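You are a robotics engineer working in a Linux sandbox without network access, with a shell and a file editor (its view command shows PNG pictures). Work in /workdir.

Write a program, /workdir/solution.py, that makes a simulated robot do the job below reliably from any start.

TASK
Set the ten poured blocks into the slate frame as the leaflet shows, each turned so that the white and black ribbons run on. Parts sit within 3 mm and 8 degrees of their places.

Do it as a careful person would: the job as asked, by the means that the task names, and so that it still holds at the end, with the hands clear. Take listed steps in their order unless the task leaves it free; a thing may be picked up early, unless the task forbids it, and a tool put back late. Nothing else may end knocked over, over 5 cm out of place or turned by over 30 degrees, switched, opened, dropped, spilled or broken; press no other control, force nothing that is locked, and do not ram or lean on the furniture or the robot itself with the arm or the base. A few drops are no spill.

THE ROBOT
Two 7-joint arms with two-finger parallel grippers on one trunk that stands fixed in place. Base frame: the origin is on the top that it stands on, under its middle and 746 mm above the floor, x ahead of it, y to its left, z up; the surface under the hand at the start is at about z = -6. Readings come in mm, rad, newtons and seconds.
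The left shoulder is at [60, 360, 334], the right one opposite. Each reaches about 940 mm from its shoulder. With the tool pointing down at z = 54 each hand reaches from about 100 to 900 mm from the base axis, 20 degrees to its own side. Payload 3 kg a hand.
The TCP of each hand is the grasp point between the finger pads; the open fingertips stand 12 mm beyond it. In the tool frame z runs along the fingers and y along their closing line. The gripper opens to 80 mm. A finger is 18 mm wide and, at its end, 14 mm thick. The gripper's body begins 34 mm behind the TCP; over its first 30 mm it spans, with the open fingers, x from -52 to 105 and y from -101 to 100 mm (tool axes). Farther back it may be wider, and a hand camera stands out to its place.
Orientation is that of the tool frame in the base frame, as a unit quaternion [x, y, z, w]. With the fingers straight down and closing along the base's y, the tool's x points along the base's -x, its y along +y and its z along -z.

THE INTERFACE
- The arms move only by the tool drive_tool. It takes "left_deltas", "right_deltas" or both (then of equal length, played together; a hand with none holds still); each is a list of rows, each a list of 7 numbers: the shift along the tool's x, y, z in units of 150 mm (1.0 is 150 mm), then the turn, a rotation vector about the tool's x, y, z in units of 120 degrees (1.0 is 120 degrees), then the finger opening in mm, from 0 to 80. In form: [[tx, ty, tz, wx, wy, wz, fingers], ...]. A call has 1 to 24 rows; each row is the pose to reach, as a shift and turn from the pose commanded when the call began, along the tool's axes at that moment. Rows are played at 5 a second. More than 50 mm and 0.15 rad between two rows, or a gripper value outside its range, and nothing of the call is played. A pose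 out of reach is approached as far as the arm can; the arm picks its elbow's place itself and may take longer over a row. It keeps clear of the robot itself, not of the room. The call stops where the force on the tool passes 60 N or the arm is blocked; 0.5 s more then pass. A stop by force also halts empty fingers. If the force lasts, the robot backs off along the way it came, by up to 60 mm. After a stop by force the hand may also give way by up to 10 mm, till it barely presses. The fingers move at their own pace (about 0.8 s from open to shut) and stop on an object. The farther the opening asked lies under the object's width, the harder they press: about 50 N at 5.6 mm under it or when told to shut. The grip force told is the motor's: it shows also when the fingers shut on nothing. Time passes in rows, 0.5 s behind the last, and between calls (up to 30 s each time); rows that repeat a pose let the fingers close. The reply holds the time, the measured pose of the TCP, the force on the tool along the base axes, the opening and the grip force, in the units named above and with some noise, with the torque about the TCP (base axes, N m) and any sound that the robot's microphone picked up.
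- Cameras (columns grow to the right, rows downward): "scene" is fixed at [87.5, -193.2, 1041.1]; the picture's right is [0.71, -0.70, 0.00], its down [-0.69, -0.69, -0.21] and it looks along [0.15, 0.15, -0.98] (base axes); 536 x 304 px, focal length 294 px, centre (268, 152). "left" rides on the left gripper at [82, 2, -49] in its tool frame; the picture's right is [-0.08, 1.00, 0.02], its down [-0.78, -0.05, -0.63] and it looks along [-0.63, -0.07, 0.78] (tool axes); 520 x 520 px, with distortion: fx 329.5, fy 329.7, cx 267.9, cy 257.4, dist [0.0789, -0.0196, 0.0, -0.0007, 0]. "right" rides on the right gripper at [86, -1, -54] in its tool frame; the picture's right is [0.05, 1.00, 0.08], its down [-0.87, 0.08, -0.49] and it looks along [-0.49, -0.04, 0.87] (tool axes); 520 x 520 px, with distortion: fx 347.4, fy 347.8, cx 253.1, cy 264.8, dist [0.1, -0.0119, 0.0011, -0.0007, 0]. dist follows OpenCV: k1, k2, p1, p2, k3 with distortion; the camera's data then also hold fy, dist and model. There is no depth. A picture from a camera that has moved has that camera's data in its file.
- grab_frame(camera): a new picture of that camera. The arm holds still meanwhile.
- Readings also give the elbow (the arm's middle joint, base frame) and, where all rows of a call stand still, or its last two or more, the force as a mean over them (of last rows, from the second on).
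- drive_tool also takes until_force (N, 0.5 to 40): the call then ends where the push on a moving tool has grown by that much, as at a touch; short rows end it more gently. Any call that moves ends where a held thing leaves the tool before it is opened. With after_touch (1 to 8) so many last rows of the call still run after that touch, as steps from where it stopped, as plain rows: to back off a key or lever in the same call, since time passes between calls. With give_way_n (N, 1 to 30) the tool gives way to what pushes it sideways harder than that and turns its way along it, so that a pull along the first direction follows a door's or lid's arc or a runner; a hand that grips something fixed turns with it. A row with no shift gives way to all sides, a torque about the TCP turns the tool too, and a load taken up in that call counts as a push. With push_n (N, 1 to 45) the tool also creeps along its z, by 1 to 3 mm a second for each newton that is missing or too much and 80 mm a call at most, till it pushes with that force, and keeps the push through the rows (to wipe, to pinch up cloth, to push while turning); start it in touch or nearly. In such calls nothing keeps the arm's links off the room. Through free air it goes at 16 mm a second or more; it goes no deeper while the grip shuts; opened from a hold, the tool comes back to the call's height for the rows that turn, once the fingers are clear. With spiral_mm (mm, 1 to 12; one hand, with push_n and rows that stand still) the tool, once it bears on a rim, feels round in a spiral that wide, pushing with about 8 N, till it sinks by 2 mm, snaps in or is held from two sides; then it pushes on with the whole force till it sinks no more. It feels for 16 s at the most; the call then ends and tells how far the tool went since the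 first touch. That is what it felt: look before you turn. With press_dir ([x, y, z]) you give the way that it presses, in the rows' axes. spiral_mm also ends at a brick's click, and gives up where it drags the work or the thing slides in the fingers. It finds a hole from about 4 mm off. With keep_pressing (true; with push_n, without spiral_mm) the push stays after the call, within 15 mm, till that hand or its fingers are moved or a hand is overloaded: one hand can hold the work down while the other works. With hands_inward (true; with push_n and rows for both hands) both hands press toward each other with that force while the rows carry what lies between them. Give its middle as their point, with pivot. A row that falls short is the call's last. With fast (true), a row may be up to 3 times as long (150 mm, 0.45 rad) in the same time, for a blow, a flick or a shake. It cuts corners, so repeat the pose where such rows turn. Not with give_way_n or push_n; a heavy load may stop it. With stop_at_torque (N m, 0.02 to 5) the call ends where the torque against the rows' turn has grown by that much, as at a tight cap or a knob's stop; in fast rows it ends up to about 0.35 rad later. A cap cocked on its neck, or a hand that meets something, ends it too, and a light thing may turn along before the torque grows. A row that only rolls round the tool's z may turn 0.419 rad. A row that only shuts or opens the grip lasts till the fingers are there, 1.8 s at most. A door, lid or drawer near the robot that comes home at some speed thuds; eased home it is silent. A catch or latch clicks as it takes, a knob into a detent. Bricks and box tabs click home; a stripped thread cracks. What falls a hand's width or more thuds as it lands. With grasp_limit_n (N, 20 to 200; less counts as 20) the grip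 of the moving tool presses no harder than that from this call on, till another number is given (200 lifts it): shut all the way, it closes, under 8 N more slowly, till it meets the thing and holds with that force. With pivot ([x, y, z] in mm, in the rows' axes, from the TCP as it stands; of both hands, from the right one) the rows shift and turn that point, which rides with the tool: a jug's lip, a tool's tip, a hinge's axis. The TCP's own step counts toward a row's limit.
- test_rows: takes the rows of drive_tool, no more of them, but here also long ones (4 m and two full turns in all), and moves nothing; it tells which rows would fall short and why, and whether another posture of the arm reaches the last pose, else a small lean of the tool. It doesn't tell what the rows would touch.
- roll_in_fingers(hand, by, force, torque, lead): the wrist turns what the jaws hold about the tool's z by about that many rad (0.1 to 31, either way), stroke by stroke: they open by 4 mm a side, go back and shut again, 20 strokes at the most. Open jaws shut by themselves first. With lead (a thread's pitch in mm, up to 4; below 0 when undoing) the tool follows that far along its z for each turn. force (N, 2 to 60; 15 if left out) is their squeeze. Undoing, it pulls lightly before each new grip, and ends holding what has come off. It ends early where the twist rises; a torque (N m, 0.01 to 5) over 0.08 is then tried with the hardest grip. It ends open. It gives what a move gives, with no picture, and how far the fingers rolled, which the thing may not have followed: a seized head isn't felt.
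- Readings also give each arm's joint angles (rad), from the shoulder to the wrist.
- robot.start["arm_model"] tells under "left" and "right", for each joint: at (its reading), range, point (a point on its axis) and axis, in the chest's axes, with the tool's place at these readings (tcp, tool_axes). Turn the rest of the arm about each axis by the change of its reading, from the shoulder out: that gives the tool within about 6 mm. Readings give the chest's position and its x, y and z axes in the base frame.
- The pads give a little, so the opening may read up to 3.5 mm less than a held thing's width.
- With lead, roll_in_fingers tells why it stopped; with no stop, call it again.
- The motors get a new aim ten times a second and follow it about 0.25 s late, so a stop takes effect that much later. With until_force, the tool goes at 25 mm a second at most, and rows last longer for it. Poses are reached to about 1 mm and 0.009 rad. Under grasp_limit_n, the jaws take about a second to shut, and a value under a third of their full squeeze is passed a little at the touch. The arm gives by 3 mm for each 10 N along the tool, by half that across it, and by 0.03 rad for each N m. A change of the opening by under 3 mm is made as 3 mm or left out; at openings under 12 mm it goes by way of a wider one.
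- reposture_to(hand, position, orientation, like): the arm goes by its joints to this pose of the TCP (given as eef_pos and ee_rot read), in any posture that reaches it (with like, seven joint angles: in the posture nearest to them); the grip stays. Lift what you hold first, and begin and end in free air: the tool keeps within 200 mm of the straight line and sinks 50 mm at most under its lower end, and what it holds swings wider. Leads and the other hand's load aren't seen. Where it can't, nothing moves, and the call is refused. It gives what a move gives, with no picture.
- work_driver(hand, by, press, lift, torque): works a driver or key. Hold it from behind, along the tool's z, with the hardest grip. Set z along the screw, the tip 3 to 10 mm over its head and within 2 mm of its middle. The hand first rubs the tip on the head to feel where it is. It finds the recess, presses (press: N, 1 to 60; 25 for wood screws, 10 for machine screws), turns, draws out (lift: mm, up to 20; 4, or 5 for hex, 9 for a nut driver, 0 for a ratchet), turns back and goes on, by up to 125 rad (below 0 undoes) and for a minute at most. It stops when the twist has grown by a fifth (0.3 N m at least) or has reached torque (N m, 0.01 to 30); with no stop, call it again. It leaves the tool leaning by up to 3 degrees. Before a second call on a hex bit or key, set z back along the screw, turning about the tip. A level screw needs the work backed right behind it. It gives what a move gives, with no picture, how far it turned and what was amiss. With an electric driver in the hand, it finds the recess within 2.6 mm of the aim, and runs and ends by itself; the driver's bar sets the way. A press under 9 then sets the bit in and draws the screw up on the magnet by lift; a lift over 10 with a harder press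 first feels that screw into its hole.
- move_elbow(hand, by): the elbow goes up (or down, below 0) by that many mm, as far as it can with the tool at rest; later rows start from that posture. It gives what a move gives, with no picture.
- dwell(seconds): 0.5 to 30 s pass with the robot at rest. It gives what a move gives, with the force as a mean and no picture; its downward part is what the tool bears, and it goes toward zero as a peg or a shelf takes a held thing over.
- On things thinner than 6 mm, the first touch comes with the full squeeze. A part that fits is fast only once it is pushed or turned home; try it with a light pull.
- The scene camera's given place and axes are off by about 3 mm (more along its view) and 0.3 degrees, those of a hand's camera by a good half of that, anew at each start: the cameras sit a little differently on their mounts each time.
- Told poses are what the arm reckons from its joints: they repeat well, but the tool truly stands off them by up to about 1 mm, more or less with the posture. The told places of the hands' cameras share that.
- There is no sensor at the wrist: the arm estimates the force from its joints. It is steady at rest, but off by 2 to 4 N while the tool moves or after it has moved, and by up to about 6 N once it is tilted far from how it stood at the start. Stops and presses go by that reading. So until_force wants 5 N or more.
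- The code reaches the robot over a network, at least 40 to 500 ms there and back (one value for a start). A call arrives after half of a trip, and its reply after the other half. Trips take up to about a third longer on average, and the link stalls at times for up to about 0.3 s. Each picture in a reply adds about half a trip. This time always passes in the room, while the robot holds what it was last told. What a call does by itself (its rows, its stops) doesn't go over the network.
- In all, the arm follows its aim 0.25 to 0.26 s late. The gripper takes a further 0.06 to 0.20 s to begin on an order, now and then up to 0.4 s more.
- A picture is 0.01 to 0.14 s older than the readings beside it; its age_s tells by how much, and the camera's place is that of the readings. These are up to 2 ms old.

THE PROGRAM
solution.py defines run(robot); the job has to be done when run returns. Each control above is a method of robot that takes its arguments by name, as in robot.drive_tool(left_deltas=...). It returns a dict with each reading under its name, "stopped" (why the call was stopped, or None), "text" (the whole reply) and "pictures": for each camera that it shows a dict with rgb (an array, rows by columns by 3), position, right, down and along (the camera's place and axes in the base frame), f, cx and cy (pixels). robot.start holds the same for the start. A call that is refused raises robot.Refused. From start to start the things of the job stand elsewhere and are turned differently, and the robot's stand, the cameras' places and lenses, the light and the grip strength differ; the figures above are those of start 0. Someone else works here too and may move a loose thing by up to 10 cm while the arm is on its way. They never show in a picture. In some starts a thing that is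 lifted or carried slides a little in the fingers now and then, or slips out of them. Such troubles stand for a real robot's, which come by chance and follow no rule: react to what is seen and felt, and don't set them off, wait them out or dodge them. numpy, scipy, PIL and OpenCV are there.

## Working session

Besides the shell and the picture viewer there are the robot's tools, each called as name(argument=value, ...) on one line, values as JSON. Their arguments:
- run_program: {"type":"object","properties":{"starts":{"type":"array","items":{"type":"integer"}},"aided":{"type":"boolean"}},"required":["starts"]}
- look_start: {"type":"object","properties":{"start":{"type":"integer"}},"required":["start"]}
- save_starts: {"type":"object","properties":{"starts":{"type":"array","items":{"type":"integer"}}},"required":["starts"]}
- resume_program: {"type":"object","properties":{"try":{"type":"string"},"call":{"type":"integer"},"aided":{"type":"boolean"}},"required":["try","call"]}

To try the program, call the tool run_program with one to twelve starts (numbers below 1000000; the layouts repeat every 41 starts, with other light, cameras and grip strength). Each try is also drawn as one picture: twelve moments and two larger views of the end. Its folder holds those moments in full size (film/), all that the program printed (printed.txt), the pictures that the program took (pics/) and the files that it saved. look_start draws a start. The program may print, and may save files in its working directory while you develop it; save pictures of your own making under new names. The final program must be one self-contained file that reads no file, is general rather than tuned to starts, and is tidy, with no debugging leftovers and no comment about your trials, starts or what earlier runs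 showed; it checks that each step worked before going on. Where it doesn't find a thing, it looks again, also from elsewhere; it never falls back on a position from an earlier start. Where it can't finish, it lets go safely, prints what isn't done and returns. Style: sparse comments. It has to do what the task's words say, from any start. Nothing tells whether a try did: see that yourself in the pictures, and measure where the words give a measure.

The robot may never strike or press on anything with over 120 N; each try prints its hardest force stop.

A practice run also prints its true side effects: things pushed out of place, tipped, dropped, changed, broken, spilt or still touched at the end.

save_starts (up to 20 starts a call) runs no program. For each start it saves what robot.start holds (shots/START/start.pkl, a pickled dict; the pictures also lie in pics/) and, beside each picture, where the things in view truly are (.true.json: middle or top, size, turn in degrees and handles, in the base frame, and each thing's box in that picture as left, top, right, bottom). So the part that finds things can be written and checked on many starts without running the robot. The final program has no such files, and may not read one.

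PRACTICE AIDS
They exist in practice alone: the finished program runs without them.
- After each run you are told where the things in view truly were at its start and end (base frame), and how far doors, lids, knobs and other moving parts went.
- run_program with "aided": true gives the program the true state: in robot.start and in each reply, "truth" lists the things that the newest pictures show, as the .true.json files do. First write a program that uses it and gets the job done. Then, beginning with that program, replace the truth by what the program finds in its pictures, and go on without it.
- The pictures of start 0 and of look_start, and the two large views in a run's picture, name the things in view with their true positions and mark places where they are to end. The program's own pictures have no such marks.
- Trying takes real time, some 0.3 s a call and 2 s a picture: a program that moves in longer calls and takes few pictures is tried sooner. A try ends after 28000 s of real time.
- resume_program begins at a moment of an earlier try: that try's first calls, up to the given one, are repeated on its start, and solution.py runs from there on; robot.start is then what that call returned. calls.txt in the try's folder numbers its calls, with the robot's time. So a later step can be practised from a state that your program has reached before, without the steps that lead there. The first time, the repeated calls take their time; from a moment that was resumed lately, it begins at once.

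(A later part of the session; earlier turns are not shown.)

View /workdir/view/t.png

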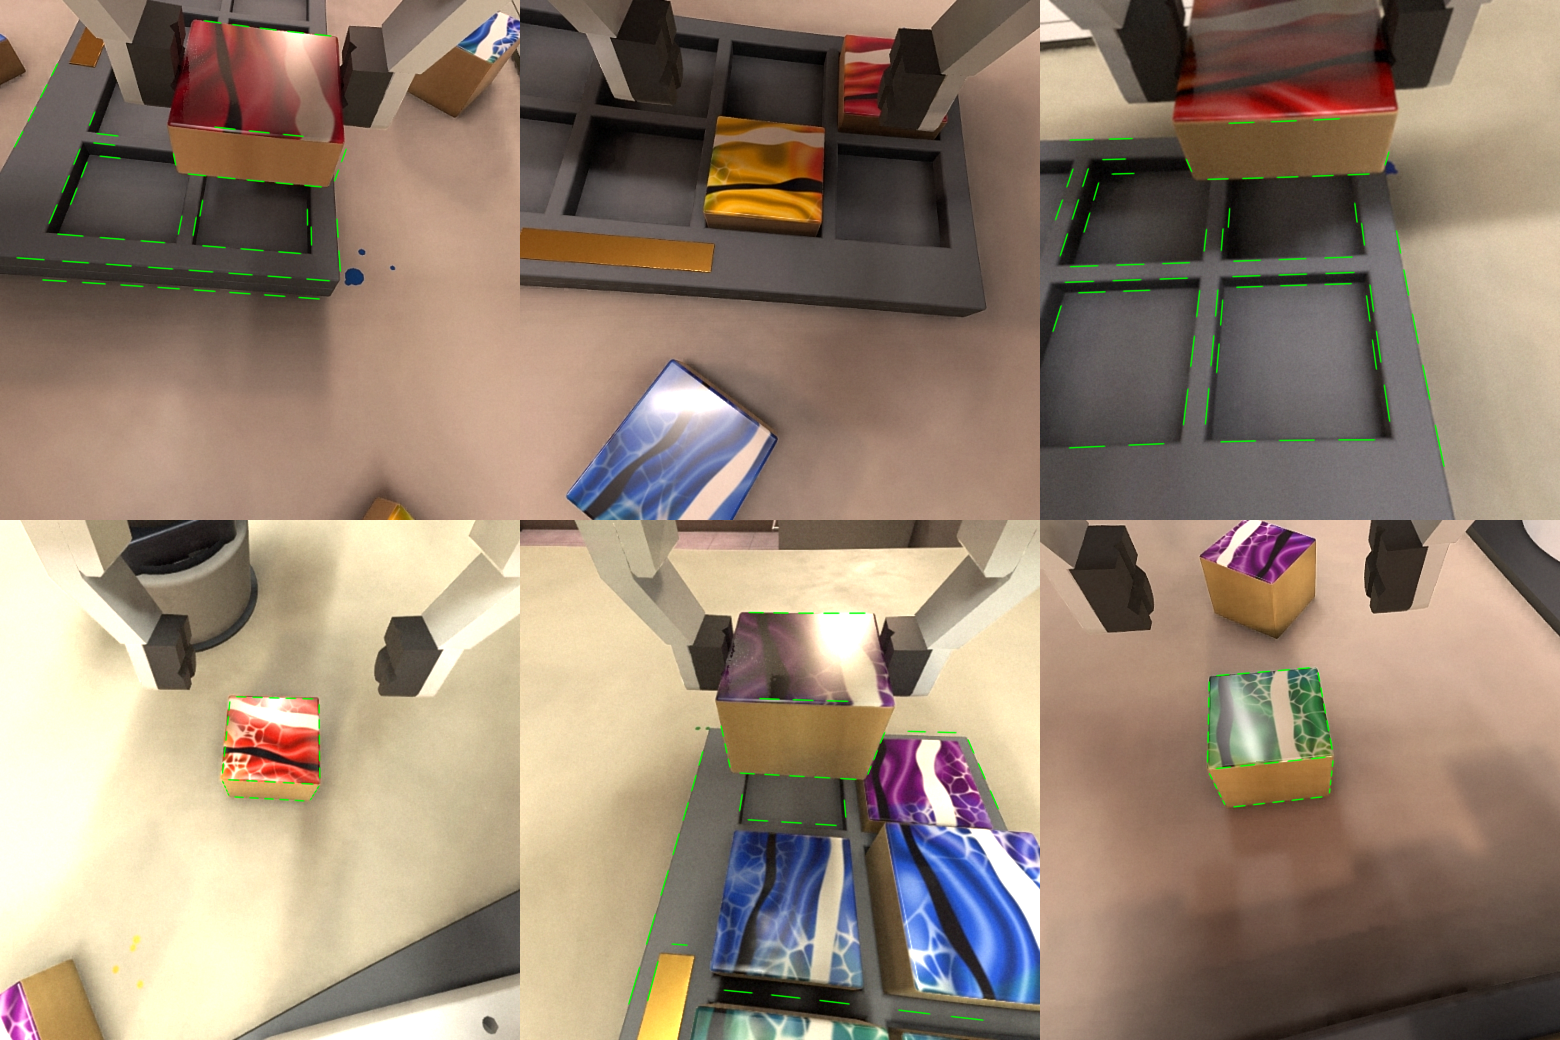

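```bash
cd /workdir && ls -la . src dev && wc -l src/* && cat src/a_head.py
```

```text
.:
total 80
drwxr-xr-x  9 agent agent  4096 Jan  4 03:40 .
drwxr-xr-x 22 root  root   4096 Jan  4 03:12 ..
drwxr-xr-x  2 agent agent  4096 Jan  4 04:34 dev
drwxr-xr-x  2 agent agent  4096 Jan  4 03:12 pics
drwxr-xr-x 16 agent agent  4096 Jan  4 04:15 runs
drwxr-xr-x 46 agent agent  4096 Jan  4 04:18 shots
-rw-r--r--  1 agent agent 42589 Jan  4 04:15 solution.py
drwxr-xr-x  2 agent agent  4096 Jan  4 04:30 src
drwxr-xr-x  3 agent agent  4096 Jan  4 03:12 start0
drwxr-xr-x  2 agent agent  4096 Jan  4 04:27 view

dev:
total 124
drwxr-xr-x 2 agent agent 4096 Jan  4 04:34 .
drwxr-xr-x 9 agent agent 4096 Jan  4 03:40 ..
-rw-r--r-- 1 agent agent 3145 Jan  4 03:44 aided_eyes.py
-rw-r--r-- 1 agent agent 2471 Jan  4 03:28 base.py
-rw-r--r-- 1 agent agent 1030 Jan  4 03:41 hard.py
-rw-r--r-- 1 agent agent  547 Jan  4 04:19 keep.py
-rw-r--r-- 1 agent agent  981 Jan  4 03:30 kin.py
-rw-r--r-- 1 agent agent  947 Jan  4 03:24 p1.py
-rw-r--r-- 1 agent agent 2147 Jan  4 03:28 p2.py
-rw-r--r-- 1 agent agent 1751 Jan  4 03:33 p3.py
-rw-r--r-- 1 agent agent 1411 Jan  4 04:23 plan2.py
-rw-r--r-- 1 agent agent 3027 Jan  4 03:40 plan_test.py
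-rw-r--r-- 1 agent agent 1667 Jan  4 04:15 probe1.py
-rw-r--r-- 1 agent agent  704 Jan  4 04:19 radii.py
-rw-r--r-- 1 agent agent  265 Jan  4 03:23 s2.py
-rw-r--r-- 1 agent agent  253 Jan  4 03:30 s3.py
-rw-r--r-- 1 agent agent  629 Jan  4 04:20 s4.py
-rw-r--r-- 1 agent agent  762 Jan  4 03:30 s5.py
-rw-r--r-- 1 agent agent 1967 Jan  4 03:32 s6.py
-rw-r--r-- 1 agent agent 1453 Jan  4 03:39 s7.py
-rw-r--r-- 1 agent agent 1262 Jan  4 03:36 s8.py
-rw-r--r-- 1 agent agent  801 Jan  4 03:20 sheet.py
-rw-r--r-- 1 agent agent  878 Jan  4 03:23 stats.py
-rw-r--r-- 1 agent agent  235 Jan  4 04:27 t1.py
-rw-r--r-- 1 agent agent 2331 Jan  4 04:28 t2.py
-rw-r--r-- 1 agent agent  758 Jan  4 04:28 t3.py
-rw-r--r-- 1 agent agent 1153 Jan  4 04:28 t4.py
-rw-r--r-- 1 agent agent 1880 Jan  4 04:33 t5.py
-rw-r--r-- 1 agent agent 2891 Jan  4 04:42 t6.py
-rw-r--r-- 1 agent agent 1200 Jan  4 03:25 util.py
-rw-r--r-- 1 agent agent 1130 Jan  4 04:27 vt.py

src:
total 80
drwxr-xr-x 2 agent agent  4096 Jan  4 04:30 .
drwxr-xr-x 9 agent agent  4096 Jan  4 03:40 ..
-rw-r--r-- 1 agent agent  3809 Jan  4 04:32 a_head.py
-rw-r--r-- 1 agent agent 13229 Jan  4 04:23 b_motion.py
-rw-r--r-- 1 agent agent  7895 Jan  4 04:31 c1_core.py
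-rw-r--r-- 1 agent agent 16482 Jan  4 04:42 c2_eyes.py
-rw-r--r-- 1 agent agent 21045 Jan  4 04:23 d_job.py
  100 src/a_head.py
  243 src/b_motion.py
  146 src/c1_core.py
  299 src/c2_eyes.py
  433 src/d_job.py
 1221 total
"""Sets the ten poured blocks into the slate frame as the leaflet shows.

Lengths are in mm and angles in rad, in the base frame. A tool pose is [x, y, z, yaw, lean];
a positive lean raises the camera's side of the hand.
"""
from itertools import product

import cv2
import numpy as np
from scipy.optimize import least_squares
from scipy.spatial.transform import Rotation

HANDS = ("left", "right")

# Proportions of the set, in block widths. The frame's x runs along it, its y away from the brass plate.
LOW, TALL = 0.391, 0.719
RIM, FLOOR = 0.406, 0.234
SLAB = np.array([3.109, 1.5])
POCKET, PITCH = 0.523, 1.172
POCKETS = np.array([[PITCH * (column - 2), y] for column in range(5) for y in (0.734, -0.438)])
BRASS, BRASS_AT, BRASS_TOP = np.array([0.76, 0.129]), np.array([0, -1.241]), 0.431

# A block has the number of its pocket. The leaflet's steps: the low blocks chequerwise, then the tall ones.
STEPS = ((8, 7, 4, 3, 0), (9, 6, 5, 2, 1))
HEIGHTS = np.array([LOW if k in STEPS[0] else TALL for k in range(10)])

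# Proportions of the leaflet, in its widths.
LEAFLET_DEPTH, LEAFLET_SLOPE, LEAFLET_HEIGHT = 0.468, np.pi / 3, 0.632
PANEL_AT, PANEL_UNIT = np.array([0.24, 0.1675]), 0.0706  # its view from above, and a block's width there

TIP = 12.0


def other(hand):
    return HANDS[hand == "left"]


def wrap(angle):
    return (angle + np.pi) % (2 * np.pi) - np.pi


def turn(yaw):
    c, s = np.cos(yaw), np.sin(yaw)
    return np.array([[c, -s, 0], [s, c, 0], [0, 0, 1]])


def tool_axes(pose):
    """The tool's axes as columns, for one pose or an array of them."""
    cy, sy, cl, sl = np.cos(pose[..., 3]), np.sin(pose[..., 3]), np.cos(pose[..., 4]), np.sin(pose[..., 4])
    entries = [-cy * cl, -sy, -cy * sl, -sy * cl, cy, -sy * sl, sl, 0 * sl, -cl]
    return np.stack(entries, -1).reshape(*pose.shape[:-1], 3, 3)


def raised(pose, by):
    return pose + np.array([0, 0, by, 0, 0])


def outside(excess):
    """Signed distance to a solid, from how far a point lies beyond each of its bounds."""
    return np.linalg.norm(np.maximum(excess, 0), axis=-1) + np.minimum(excess.max(-1), 0)


def box_distance(points, centre, half, yaw=0.0):
    return outside(np.abs((points - centre) @ turn(yaw)) - half)


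class Scene:
    """What is known of the things on the table."""

    def __init__(self):
        self.table = -5.0
        self.unit = 46.0      # a block's width
        self.frame = None     # x, y, yaw
        self.leaflet = None   # x, y of the middle of its front foot, yaw, width
        self.blocks = {}      # number: x, y, z of the middle of its underside, yaw

    def seat(self, k):
        x, y, yaw = self.frame
        offset = turn(yaw) @ [*POCKETS[k], FLOOR] * self.unit
        return np.append(offset + [x, y, self.table], yaw)

    def block_box(self, k):
        half = np.array([1, 1, HEIGHTS[k]]) * self.unit / 2
        return self.blocks[k][:3] + [0, 0, half[2]], half, self.blocks[k][3]

    def frame_box(self):
        half = np.append(SLAB, RIM / 2) * self.unit
        return np.append(self.frame[:2], self.table + half[2]), half, self.frame[2]

    def boxes(self, without=None):
        boxes = [self.block_box(k) for k in self.blocks if k != without]
        return boxes + ([self.frame_box()] if self.frame is not None else [])

    def leaflet_distance(self, points):
        """Distance to the leaflet and to the wall, which may stand right behind it."""
        x, y, yaw, width = self.leaflet
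        side, back, up = np.moveaxis((points - [x, y, self.table]) @ turn(yaw), -1, 0)
        face = np.maximum(up * np.cos(LEAFLET_SLOPE) - back * np.sin(LEAFLET_SLOPE), up - LEAFLET_HEIGHT * width)
        wedge = outside(np.stack([np.abs(side) - width / 2, np.maximum(face, -back)], -1))
        return np.minimum(wedge, LEAFLET_DEPTH * width - back)
```

```bash
cd /workdir && cat src/b_motion.py
```

```text
# ---------------------------------------------------------------- arms and paths

# Balls (x, y, z, radius) that cover the hand and wrist in the tool's axes, and the robot's fixed parts.
HAND_BALLS = np.array([[0, y, z, 24] for y in range(-80, 81, 32) for z in (-57, -91)]
                      + [[-38, 0, -62, 19], [-38, 0, -72, 19], [88, 0, -66, 21], [55, 0, -84, 12],
                         [-22, 62, -135, 27], [0, 0, -140, 46], [0, 0, -192, 48], [0, 0, -243, 48]], float)
COLUMN_BALLS = np.array([[60, y, z, 62] for y in (-360, 360) for z in range(150, 271, 40)], float)
MAST_BALLS = np.array([[0, 0, 10, 50], [0, 0, 45, 42]]
                      + [[18 - 0.21 * z, 0, z, 16] for z in (*range(120, 420, 25), *range(420, 1000, 45))], float)
MAST_PLATE = np.array([-17.0, 0, 95]), np.array([93.0, 26, 11])
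FOOT_RADIUS, FOOT_HEIGHT = 105.0, 150.0

ROOM_GAP = 10.0
ROW_SHIFT, ROW_TURN = 45.0, 0.135


def finger_balls(opening):
    outline = [(x, out, 9, 3) for x in (-6, 0, 6) for out in (3, 11)]
    outline += [(x, out, z, 4) for x in (-5, 5) for out, z in ((11, -2), (14, -12), (19, -24))]
    return np.array([[x, side * (opening / 2 + out), z, r] for x, out, z, r in outline for side in (-1, 1)])


def place_balls(balls, poses):
    return poses[..., None, :3] + balls[:, :3] @ np.swapaxes(tool_axes(poses), -1, -2)


def ball_gap(centres, radii, balls):
    """Smallest gap between each set of moving balls and the fixed ones."""
    flat, fixed = centres.reshape(-1, 3).astype(np.float32), balls.astype(np.float32)
    squares = (flat ** 2).sum(1)[:, None] - 2 * flat @ fixed[:, :3].T + (fixed[:, :3] ** 2).sum(1)
    gaps = (np.sqrt(np.maximum(squares, 0)) - fixed[:, 3]).min(1)
    return (gaps.reshape(centres.shape[:-1]) - radii).min(-1)


def row_count(start, end):
    step = end - start
    return np.maximum(np.linalg.norm(step[..., :3], axis=-1) / ROW_SHIFT, np.linalg.norm(step[..., 3:], axis=-1) / ROW_TURN)


class Arm:
    """Kinematics of one arm, for many postures at once."""

    LINK_RADII = np.array([60, 60, 62, 62, 60, 60, 60, 58, 55, 52, 52], float)

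    def __init__(self, name, start):
        model, chest = start["arm_model"][name], np.array(start["chest position"])
        self.name = name
        self.at = np.array(model["at"])
        self.limits = np.array(model["range"]).T
        self.axis = np.array(model["axis"])
        self.point = np.array(model["point"]) + chest
        self.tcp = np.array(model["tcp"]) + chest
        self.tool = np.array(model["tool_axes"]).T
        self.cross = np.array([np.cross(np.eye(3), axis) for axis in self.axis])
        self.base = self.point[0, :2]

    def forward(self, joints):
        rotation, shift = np.eye(3)[None], np.zeros((len(joints), 3))
        points, axes = np.empty((2, len(joints), 7, 3))
        for i, angle in enumerate((joints - self.at).T[:, :, None, None]):
            points[:, i], axes[:, i] = rotation @ self.point[i] + shift, rotation @ self.axis[i]
            cross = self.cross[i]
            rotation = rotation @ (np.eye(3) + np.sin(angle) * cross + (1 - np.cos(angle)) * (cross @ cross))
            shift = points[:, i] - rotation @ self.point[i]
        return rotation @ self.tcp + shift, rotation @ self.tool, points, axes

    def follow(self, joints, paths):
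        """Joint angles along tool paths by least joint motion, as the robot moves, and each path's worst miss."""
        history, miss = [], np.zeros(len(paths))
        for poses in np.swapaxes(paths, 0, 1):
            wanted = tool_axes(poses)
            for _ in range(2):
                tcp, tool, points, axes = self.forward(joints)
                error = np.hstack([poses[:, :3] - tcp, 100 * np.cross(tool, wanted, axis=1).sum(2)])
                jacobian = np.concatenate([np.cross(axes, tcp[:, None] - points), 200 * axes], 2)
                step = self.least_step(jacobian, error)
                bounded = np.clip(joints + step, *self.limits) - joints
                stuck = np.abs(bounded - step) > 1e-9
                if stuck.any():
                    bounded *= stuck
                    rest = error - np.einsum("nj,nji->ni", bounded, jacobian)
                    step = bounded + self.least_step(jacobian * ~stuck[..., None], rest)
                joints = np.clip(joints + step, *self.limits)
            miss = np.maximum(miss, np.linalg.norm(error, axis=1))
            history.append(joints)
        return np.stack(history, 1), miss

    @staticmethod
    def least_step(jacobian, error):
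        square = np.swapaxes(jacobian, 1, 2) @ jacobian + 4 * np.eye(6)
        return np.clip((jacobian @ np.linalg.solve(square, error[..., None]))[..., 0], -0.5, 0.5)

    def balls(self, joints, carried):
        """Centres of the balls on the links, followed by those of the balls that the tool carries."""
        tcp, tool, points, axes = self.forward(joints)
        shoulder, upper, elbow, wrist = points[:, 1], points[:, 2] - points[:, 1], points[:, 3], points[:, 5]
        back = axes[:, 4] * np.sign(np.sum(axes[:, 4] * (elbow - wrist), 1))[:, None]
        links = [shoulder + 68 * axes[:, 1], shoulder - 68 * axes[:, 1], shoulder + 0.4 * upper, shoulder + 0.8 * upper,
                 elbow + 55 * axes[:, 3], elbow - 55 * axes[:, 3], wrist + 270 * back,
                 wrist + 180 * back + 30 * axes[:, 5], wrist + 90 * back + 60 * axes[:, 5],
                 wrist + 75 * axes[:, 5], wrist]
        centres = np.hstack([np.stack(links, 1), tcp[:, None] + carried[:, :3] @ np.swapaxes(tool, 1, 2)])
        return centres, np.append(self.LINK_RADII, carried[:, 3])


class Route:
    def __init__(self, cost, waypoints, joints):
        self.cost, self.waypoints, self.joints = cost, waypoints, joints


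class Planner:
    """Finds tool paths that the arm can follow clear of the room and of the robot itself."""

    STEPS_PER_LEG = 12

    def __init__(self, scene, arms):
        self.scene, self.arms = scene, arms
        self.random = np.random.default_rng(0)

    def fixed_gap(self, centres, radii):
        off_axis = np.min([np.linalg.norm(centres[..., :2] - arm.base, axis=-1) for arm in self.arms.values()], 0)
        foot = outside(np.stack([off_axis - FOOT_RADIUS, centres[..., 2] - FOOT_HEIGHT], -1))
        solid = (np.minimum(foot, box_distance(centres, *MAST_PLATE)) - radii).min(-1)
        return np.minimum(ball_gap(centres, radii, np.vstack([MAST_BALLS, COLUMN_BALLS])), solid)

    def room_gap(self, centres, radii):
        if self.scene.leaflet is None:
            return np.full(centres.shape[:-2], 1e3)
        return (self.scene.leaflet_distance(centres) - radii).min(-1)

    def hand_gap(self, pose, opening, without):
        """Gap that hand and fingers keep to everything but one block."""
        balls = np.vstack([HAND_BALLS, finger_balls(opening)])
        centres, radii = place_balls(balls, pose), balls[:, 3]
        gaps = [(box_distance(centres, *box) - radii).min() for box in self.scene.boxes(without)]
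        return min(*gaps, (centres[:, 2] - radii).min() - self.scene.table,
                   self.room_gap(centres, radii) - ROOM_GAP + 2, self.fixed_gap(centres, radii) + 1)

    def gaps(self, hand, joints, other_joints, loaded):
        arm = self.arms[hand]
        between = [[0, 0, 18, 0.75 * self.scene.unit]] if loaded else [[0, y, 0, 16] for y in (-36, 36)]
        centres, radii = arm.balls(joints, np.vstack([HAND_BALLS, between]))
        links = len(arm.LINK_RADII)
        height = (centres[:, :links, 2] - radii[:links]).min(1) - self.scene.table
        room = np.minimum(self.room_gap(centres[:, 2:], radii[2:]), height - 60)
        other_centres, other_radii = self.arms[other(hand)].balls(other_joints[None], HAND_BALLS)
        own = np.linalg.norm(centres[:, :4, None] - centres[:, None, links - 2:], axis=-1)
        robot = np.min([self.fixed_gap(centres[:, 3:], radii[3:]),
                        ball_gap(centres[:, 3:], radii[3:], np.column_stack([other_centres[0], other_radii])),
                        (own - radii[:4, None] - radii[links - 2:]).min((1, 2))], 0)
        return room - ROOM_GAP, robot

    def is_roomy(self, hand, joints):
        centres, radii = self.arms[hand].balls(joints[None], HAND_BALLS)
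        return self.room_gap(centres[:, 2:], radii[2:])[0] > 40

    def swing_is_clear(self, hand, start, goal, other_joints):
        way = np.linspace(start, goal, 40)
        room, robot = self.gaps(hand, way, other_joints, False)
        centres, radii = self.arms[hand].balls(way, np.vstack([HAND_BALLS, finger_balls(80)]))
        lowest = (centres[..., 2] - radii).min(1)
        return all(gap.min() > min(wanted, gap[0] - 1) for gap, wanted in ((room, 25), (robot, 15), (lowest, 90)))

    def detours(self, hand, start, goal, count):
        """Pairs of poses to pass between start and goal: the straight way first, then ever wider ones."""
        base = self.arms[hand].base
        middle = (start + goal) / 2
        outward = (middle[:2] - base) / np.linalg.norm(middle[:2] - base)
        hub = np.array([*(base + 430 * outward), middle[2]])
        pairs = [(start + (goal - start) / 3, goal - (goal - start) / 3),
                 (np.r_[hub, start[3:]], np.r_[hub, goal[3:]]),
                 (np.r_[start[:2], max(start[2], 190), start[3:]], np.r_[goal[:2], max(goal[2], 190), goal[3:]])]
        while len(pairs) < count:
            shares = np.sort(self.random.uniform(0, 1, (2, 2)), 0)[:, [0, 0, 0, 1, 1]]
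            pair = start + (goal - start) * shares
            pair[:, :2] += self.random.normal(0, 1, (2, 2)) * self.random.choice([30, 70, 130])
            pair[:, 2] += self.random.choice([0, 0, 80, 200])
            pairs.append(pair)
        return pairs[:count]

    def routes(self, hand, trips, other_joints, loaded=False, detours=3):
        """For each trip (joints, start, goal, last), the routes by way of goal to last, best first."""
        owners, waypoints = [], []
        for i, (_, start, goal, last) in enumerate(trips):
            short = wrap(goal[3] - start[3])
            for spin in (short, short - np.copysign(2 * np.pi, short)):
                if abs(spin) < 5.6:
                    end = np.r_[goal[:3], start[3] + spin, goal[4]]
                    for pair in self.detours(hand, start, end, detours):
                        owners.append(i)
                        waypoints.append([start, *pair, end, end + last - goal])
        found = [[] for _ in trips]
        for first in range(0, len(owners), 150):
            batch = slice(first, first + 150)
            joints = np.array([trips[i][0] for i in owners[batch]])
            for i, route in zip(owners[batch], self.rate(hand, joints, np.array(waypoints[batch]), other_joints, loaded)):
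                if route:
                    found[i].append(route)
        return [sorted(routes, key=lambda route: route.cost) for routes in found]

    def rate(self, hand, joints, waypoints, other_joints, loaded):
        arm, steps = self.arms[hand], self.STEPS_PER_LEG
        shares = np.arange(1, steps + 1)[:, None] / steps
        paths = waypoints[:, :-1, None] + np.diff(waypoints, axis=1)[:, :, None] * shares
        history, miss = arm.follow(joints, paths.reshape(len(joints), -1, 5))
        history = np.concatenate([joints[:, None], history], 1)
        for n, way in enumerate(waypoints):
            if miss[n] > 8 or np.abs(np.diff(history[n], axis=0)).max() > 0.55:
                yield None
                continue
            room, robot = self.gaps(hand, history[n], other_joints, loaded)
            if room.min() < min(0, room[0] - 1) or robot.min() < min(0, robot[0] - 1):
                yield None
                continue
            slack = np.minimum(history[n] - arm.limits[0], arm.limits[1] - history[n]).min(1)
            strain = 0.5 * np.maximum(25 - room, 0) + 0.6 * np.maximum(20 - robot, 0) + 120 * np.maximum(0.15 - slack, 0)
            strain += 60 * np.maximum(0.9 - history[n, :, 3], 0)
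            cost = row_count(way[:-1], way[1:]).sum() + strain[steps // 2:].max() + strain[-1] + strain.mean()
            yield Route(cost, way[1:], history[n, 3 * steps])


class Grip:
    """A way to take a block: from which side, with what lean, how far off its middle and how deep."""

    def __init__(self, side, lean, shift, deep):
        self.side, self.lean, self.shift, self.deep = side, lean, shift, deep

    def pose(self, scene, k, place):
        height = HEIGHTS[k] * scene.unit
        depth = min(height - 5, 17) if self.deep else (0.195 if HEIGHTS[k] == LOW else 0.265) * scene.unit
        yaw = place[3] + self.side * np.pi / 2
        ahead = turn(yaw)[:2, 0] * (self.shift + 6 * np.sin(self.lean))
        lowest = TIP * np.cos(self.lean) + 9 * abs(np.sin(self.lean))
        return np.r_[place[:2] + ahead, place[2] + height - depth + lowest, yaw, self.lean]

    def hover(self, scene, k, place, slanted):
        """The pose above the grip in which the block clears all others."""
        pose = self.pose(scene, k, place)
        rise = scene.table + (FLOOR + TALL) * scene.unit + 12 - place[2]
        pose[:2] += slanted * rise * np.tan(self.lean) * turn(pose[3])[:2, 0]
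        return raised(pose, max(rise, 30))
```

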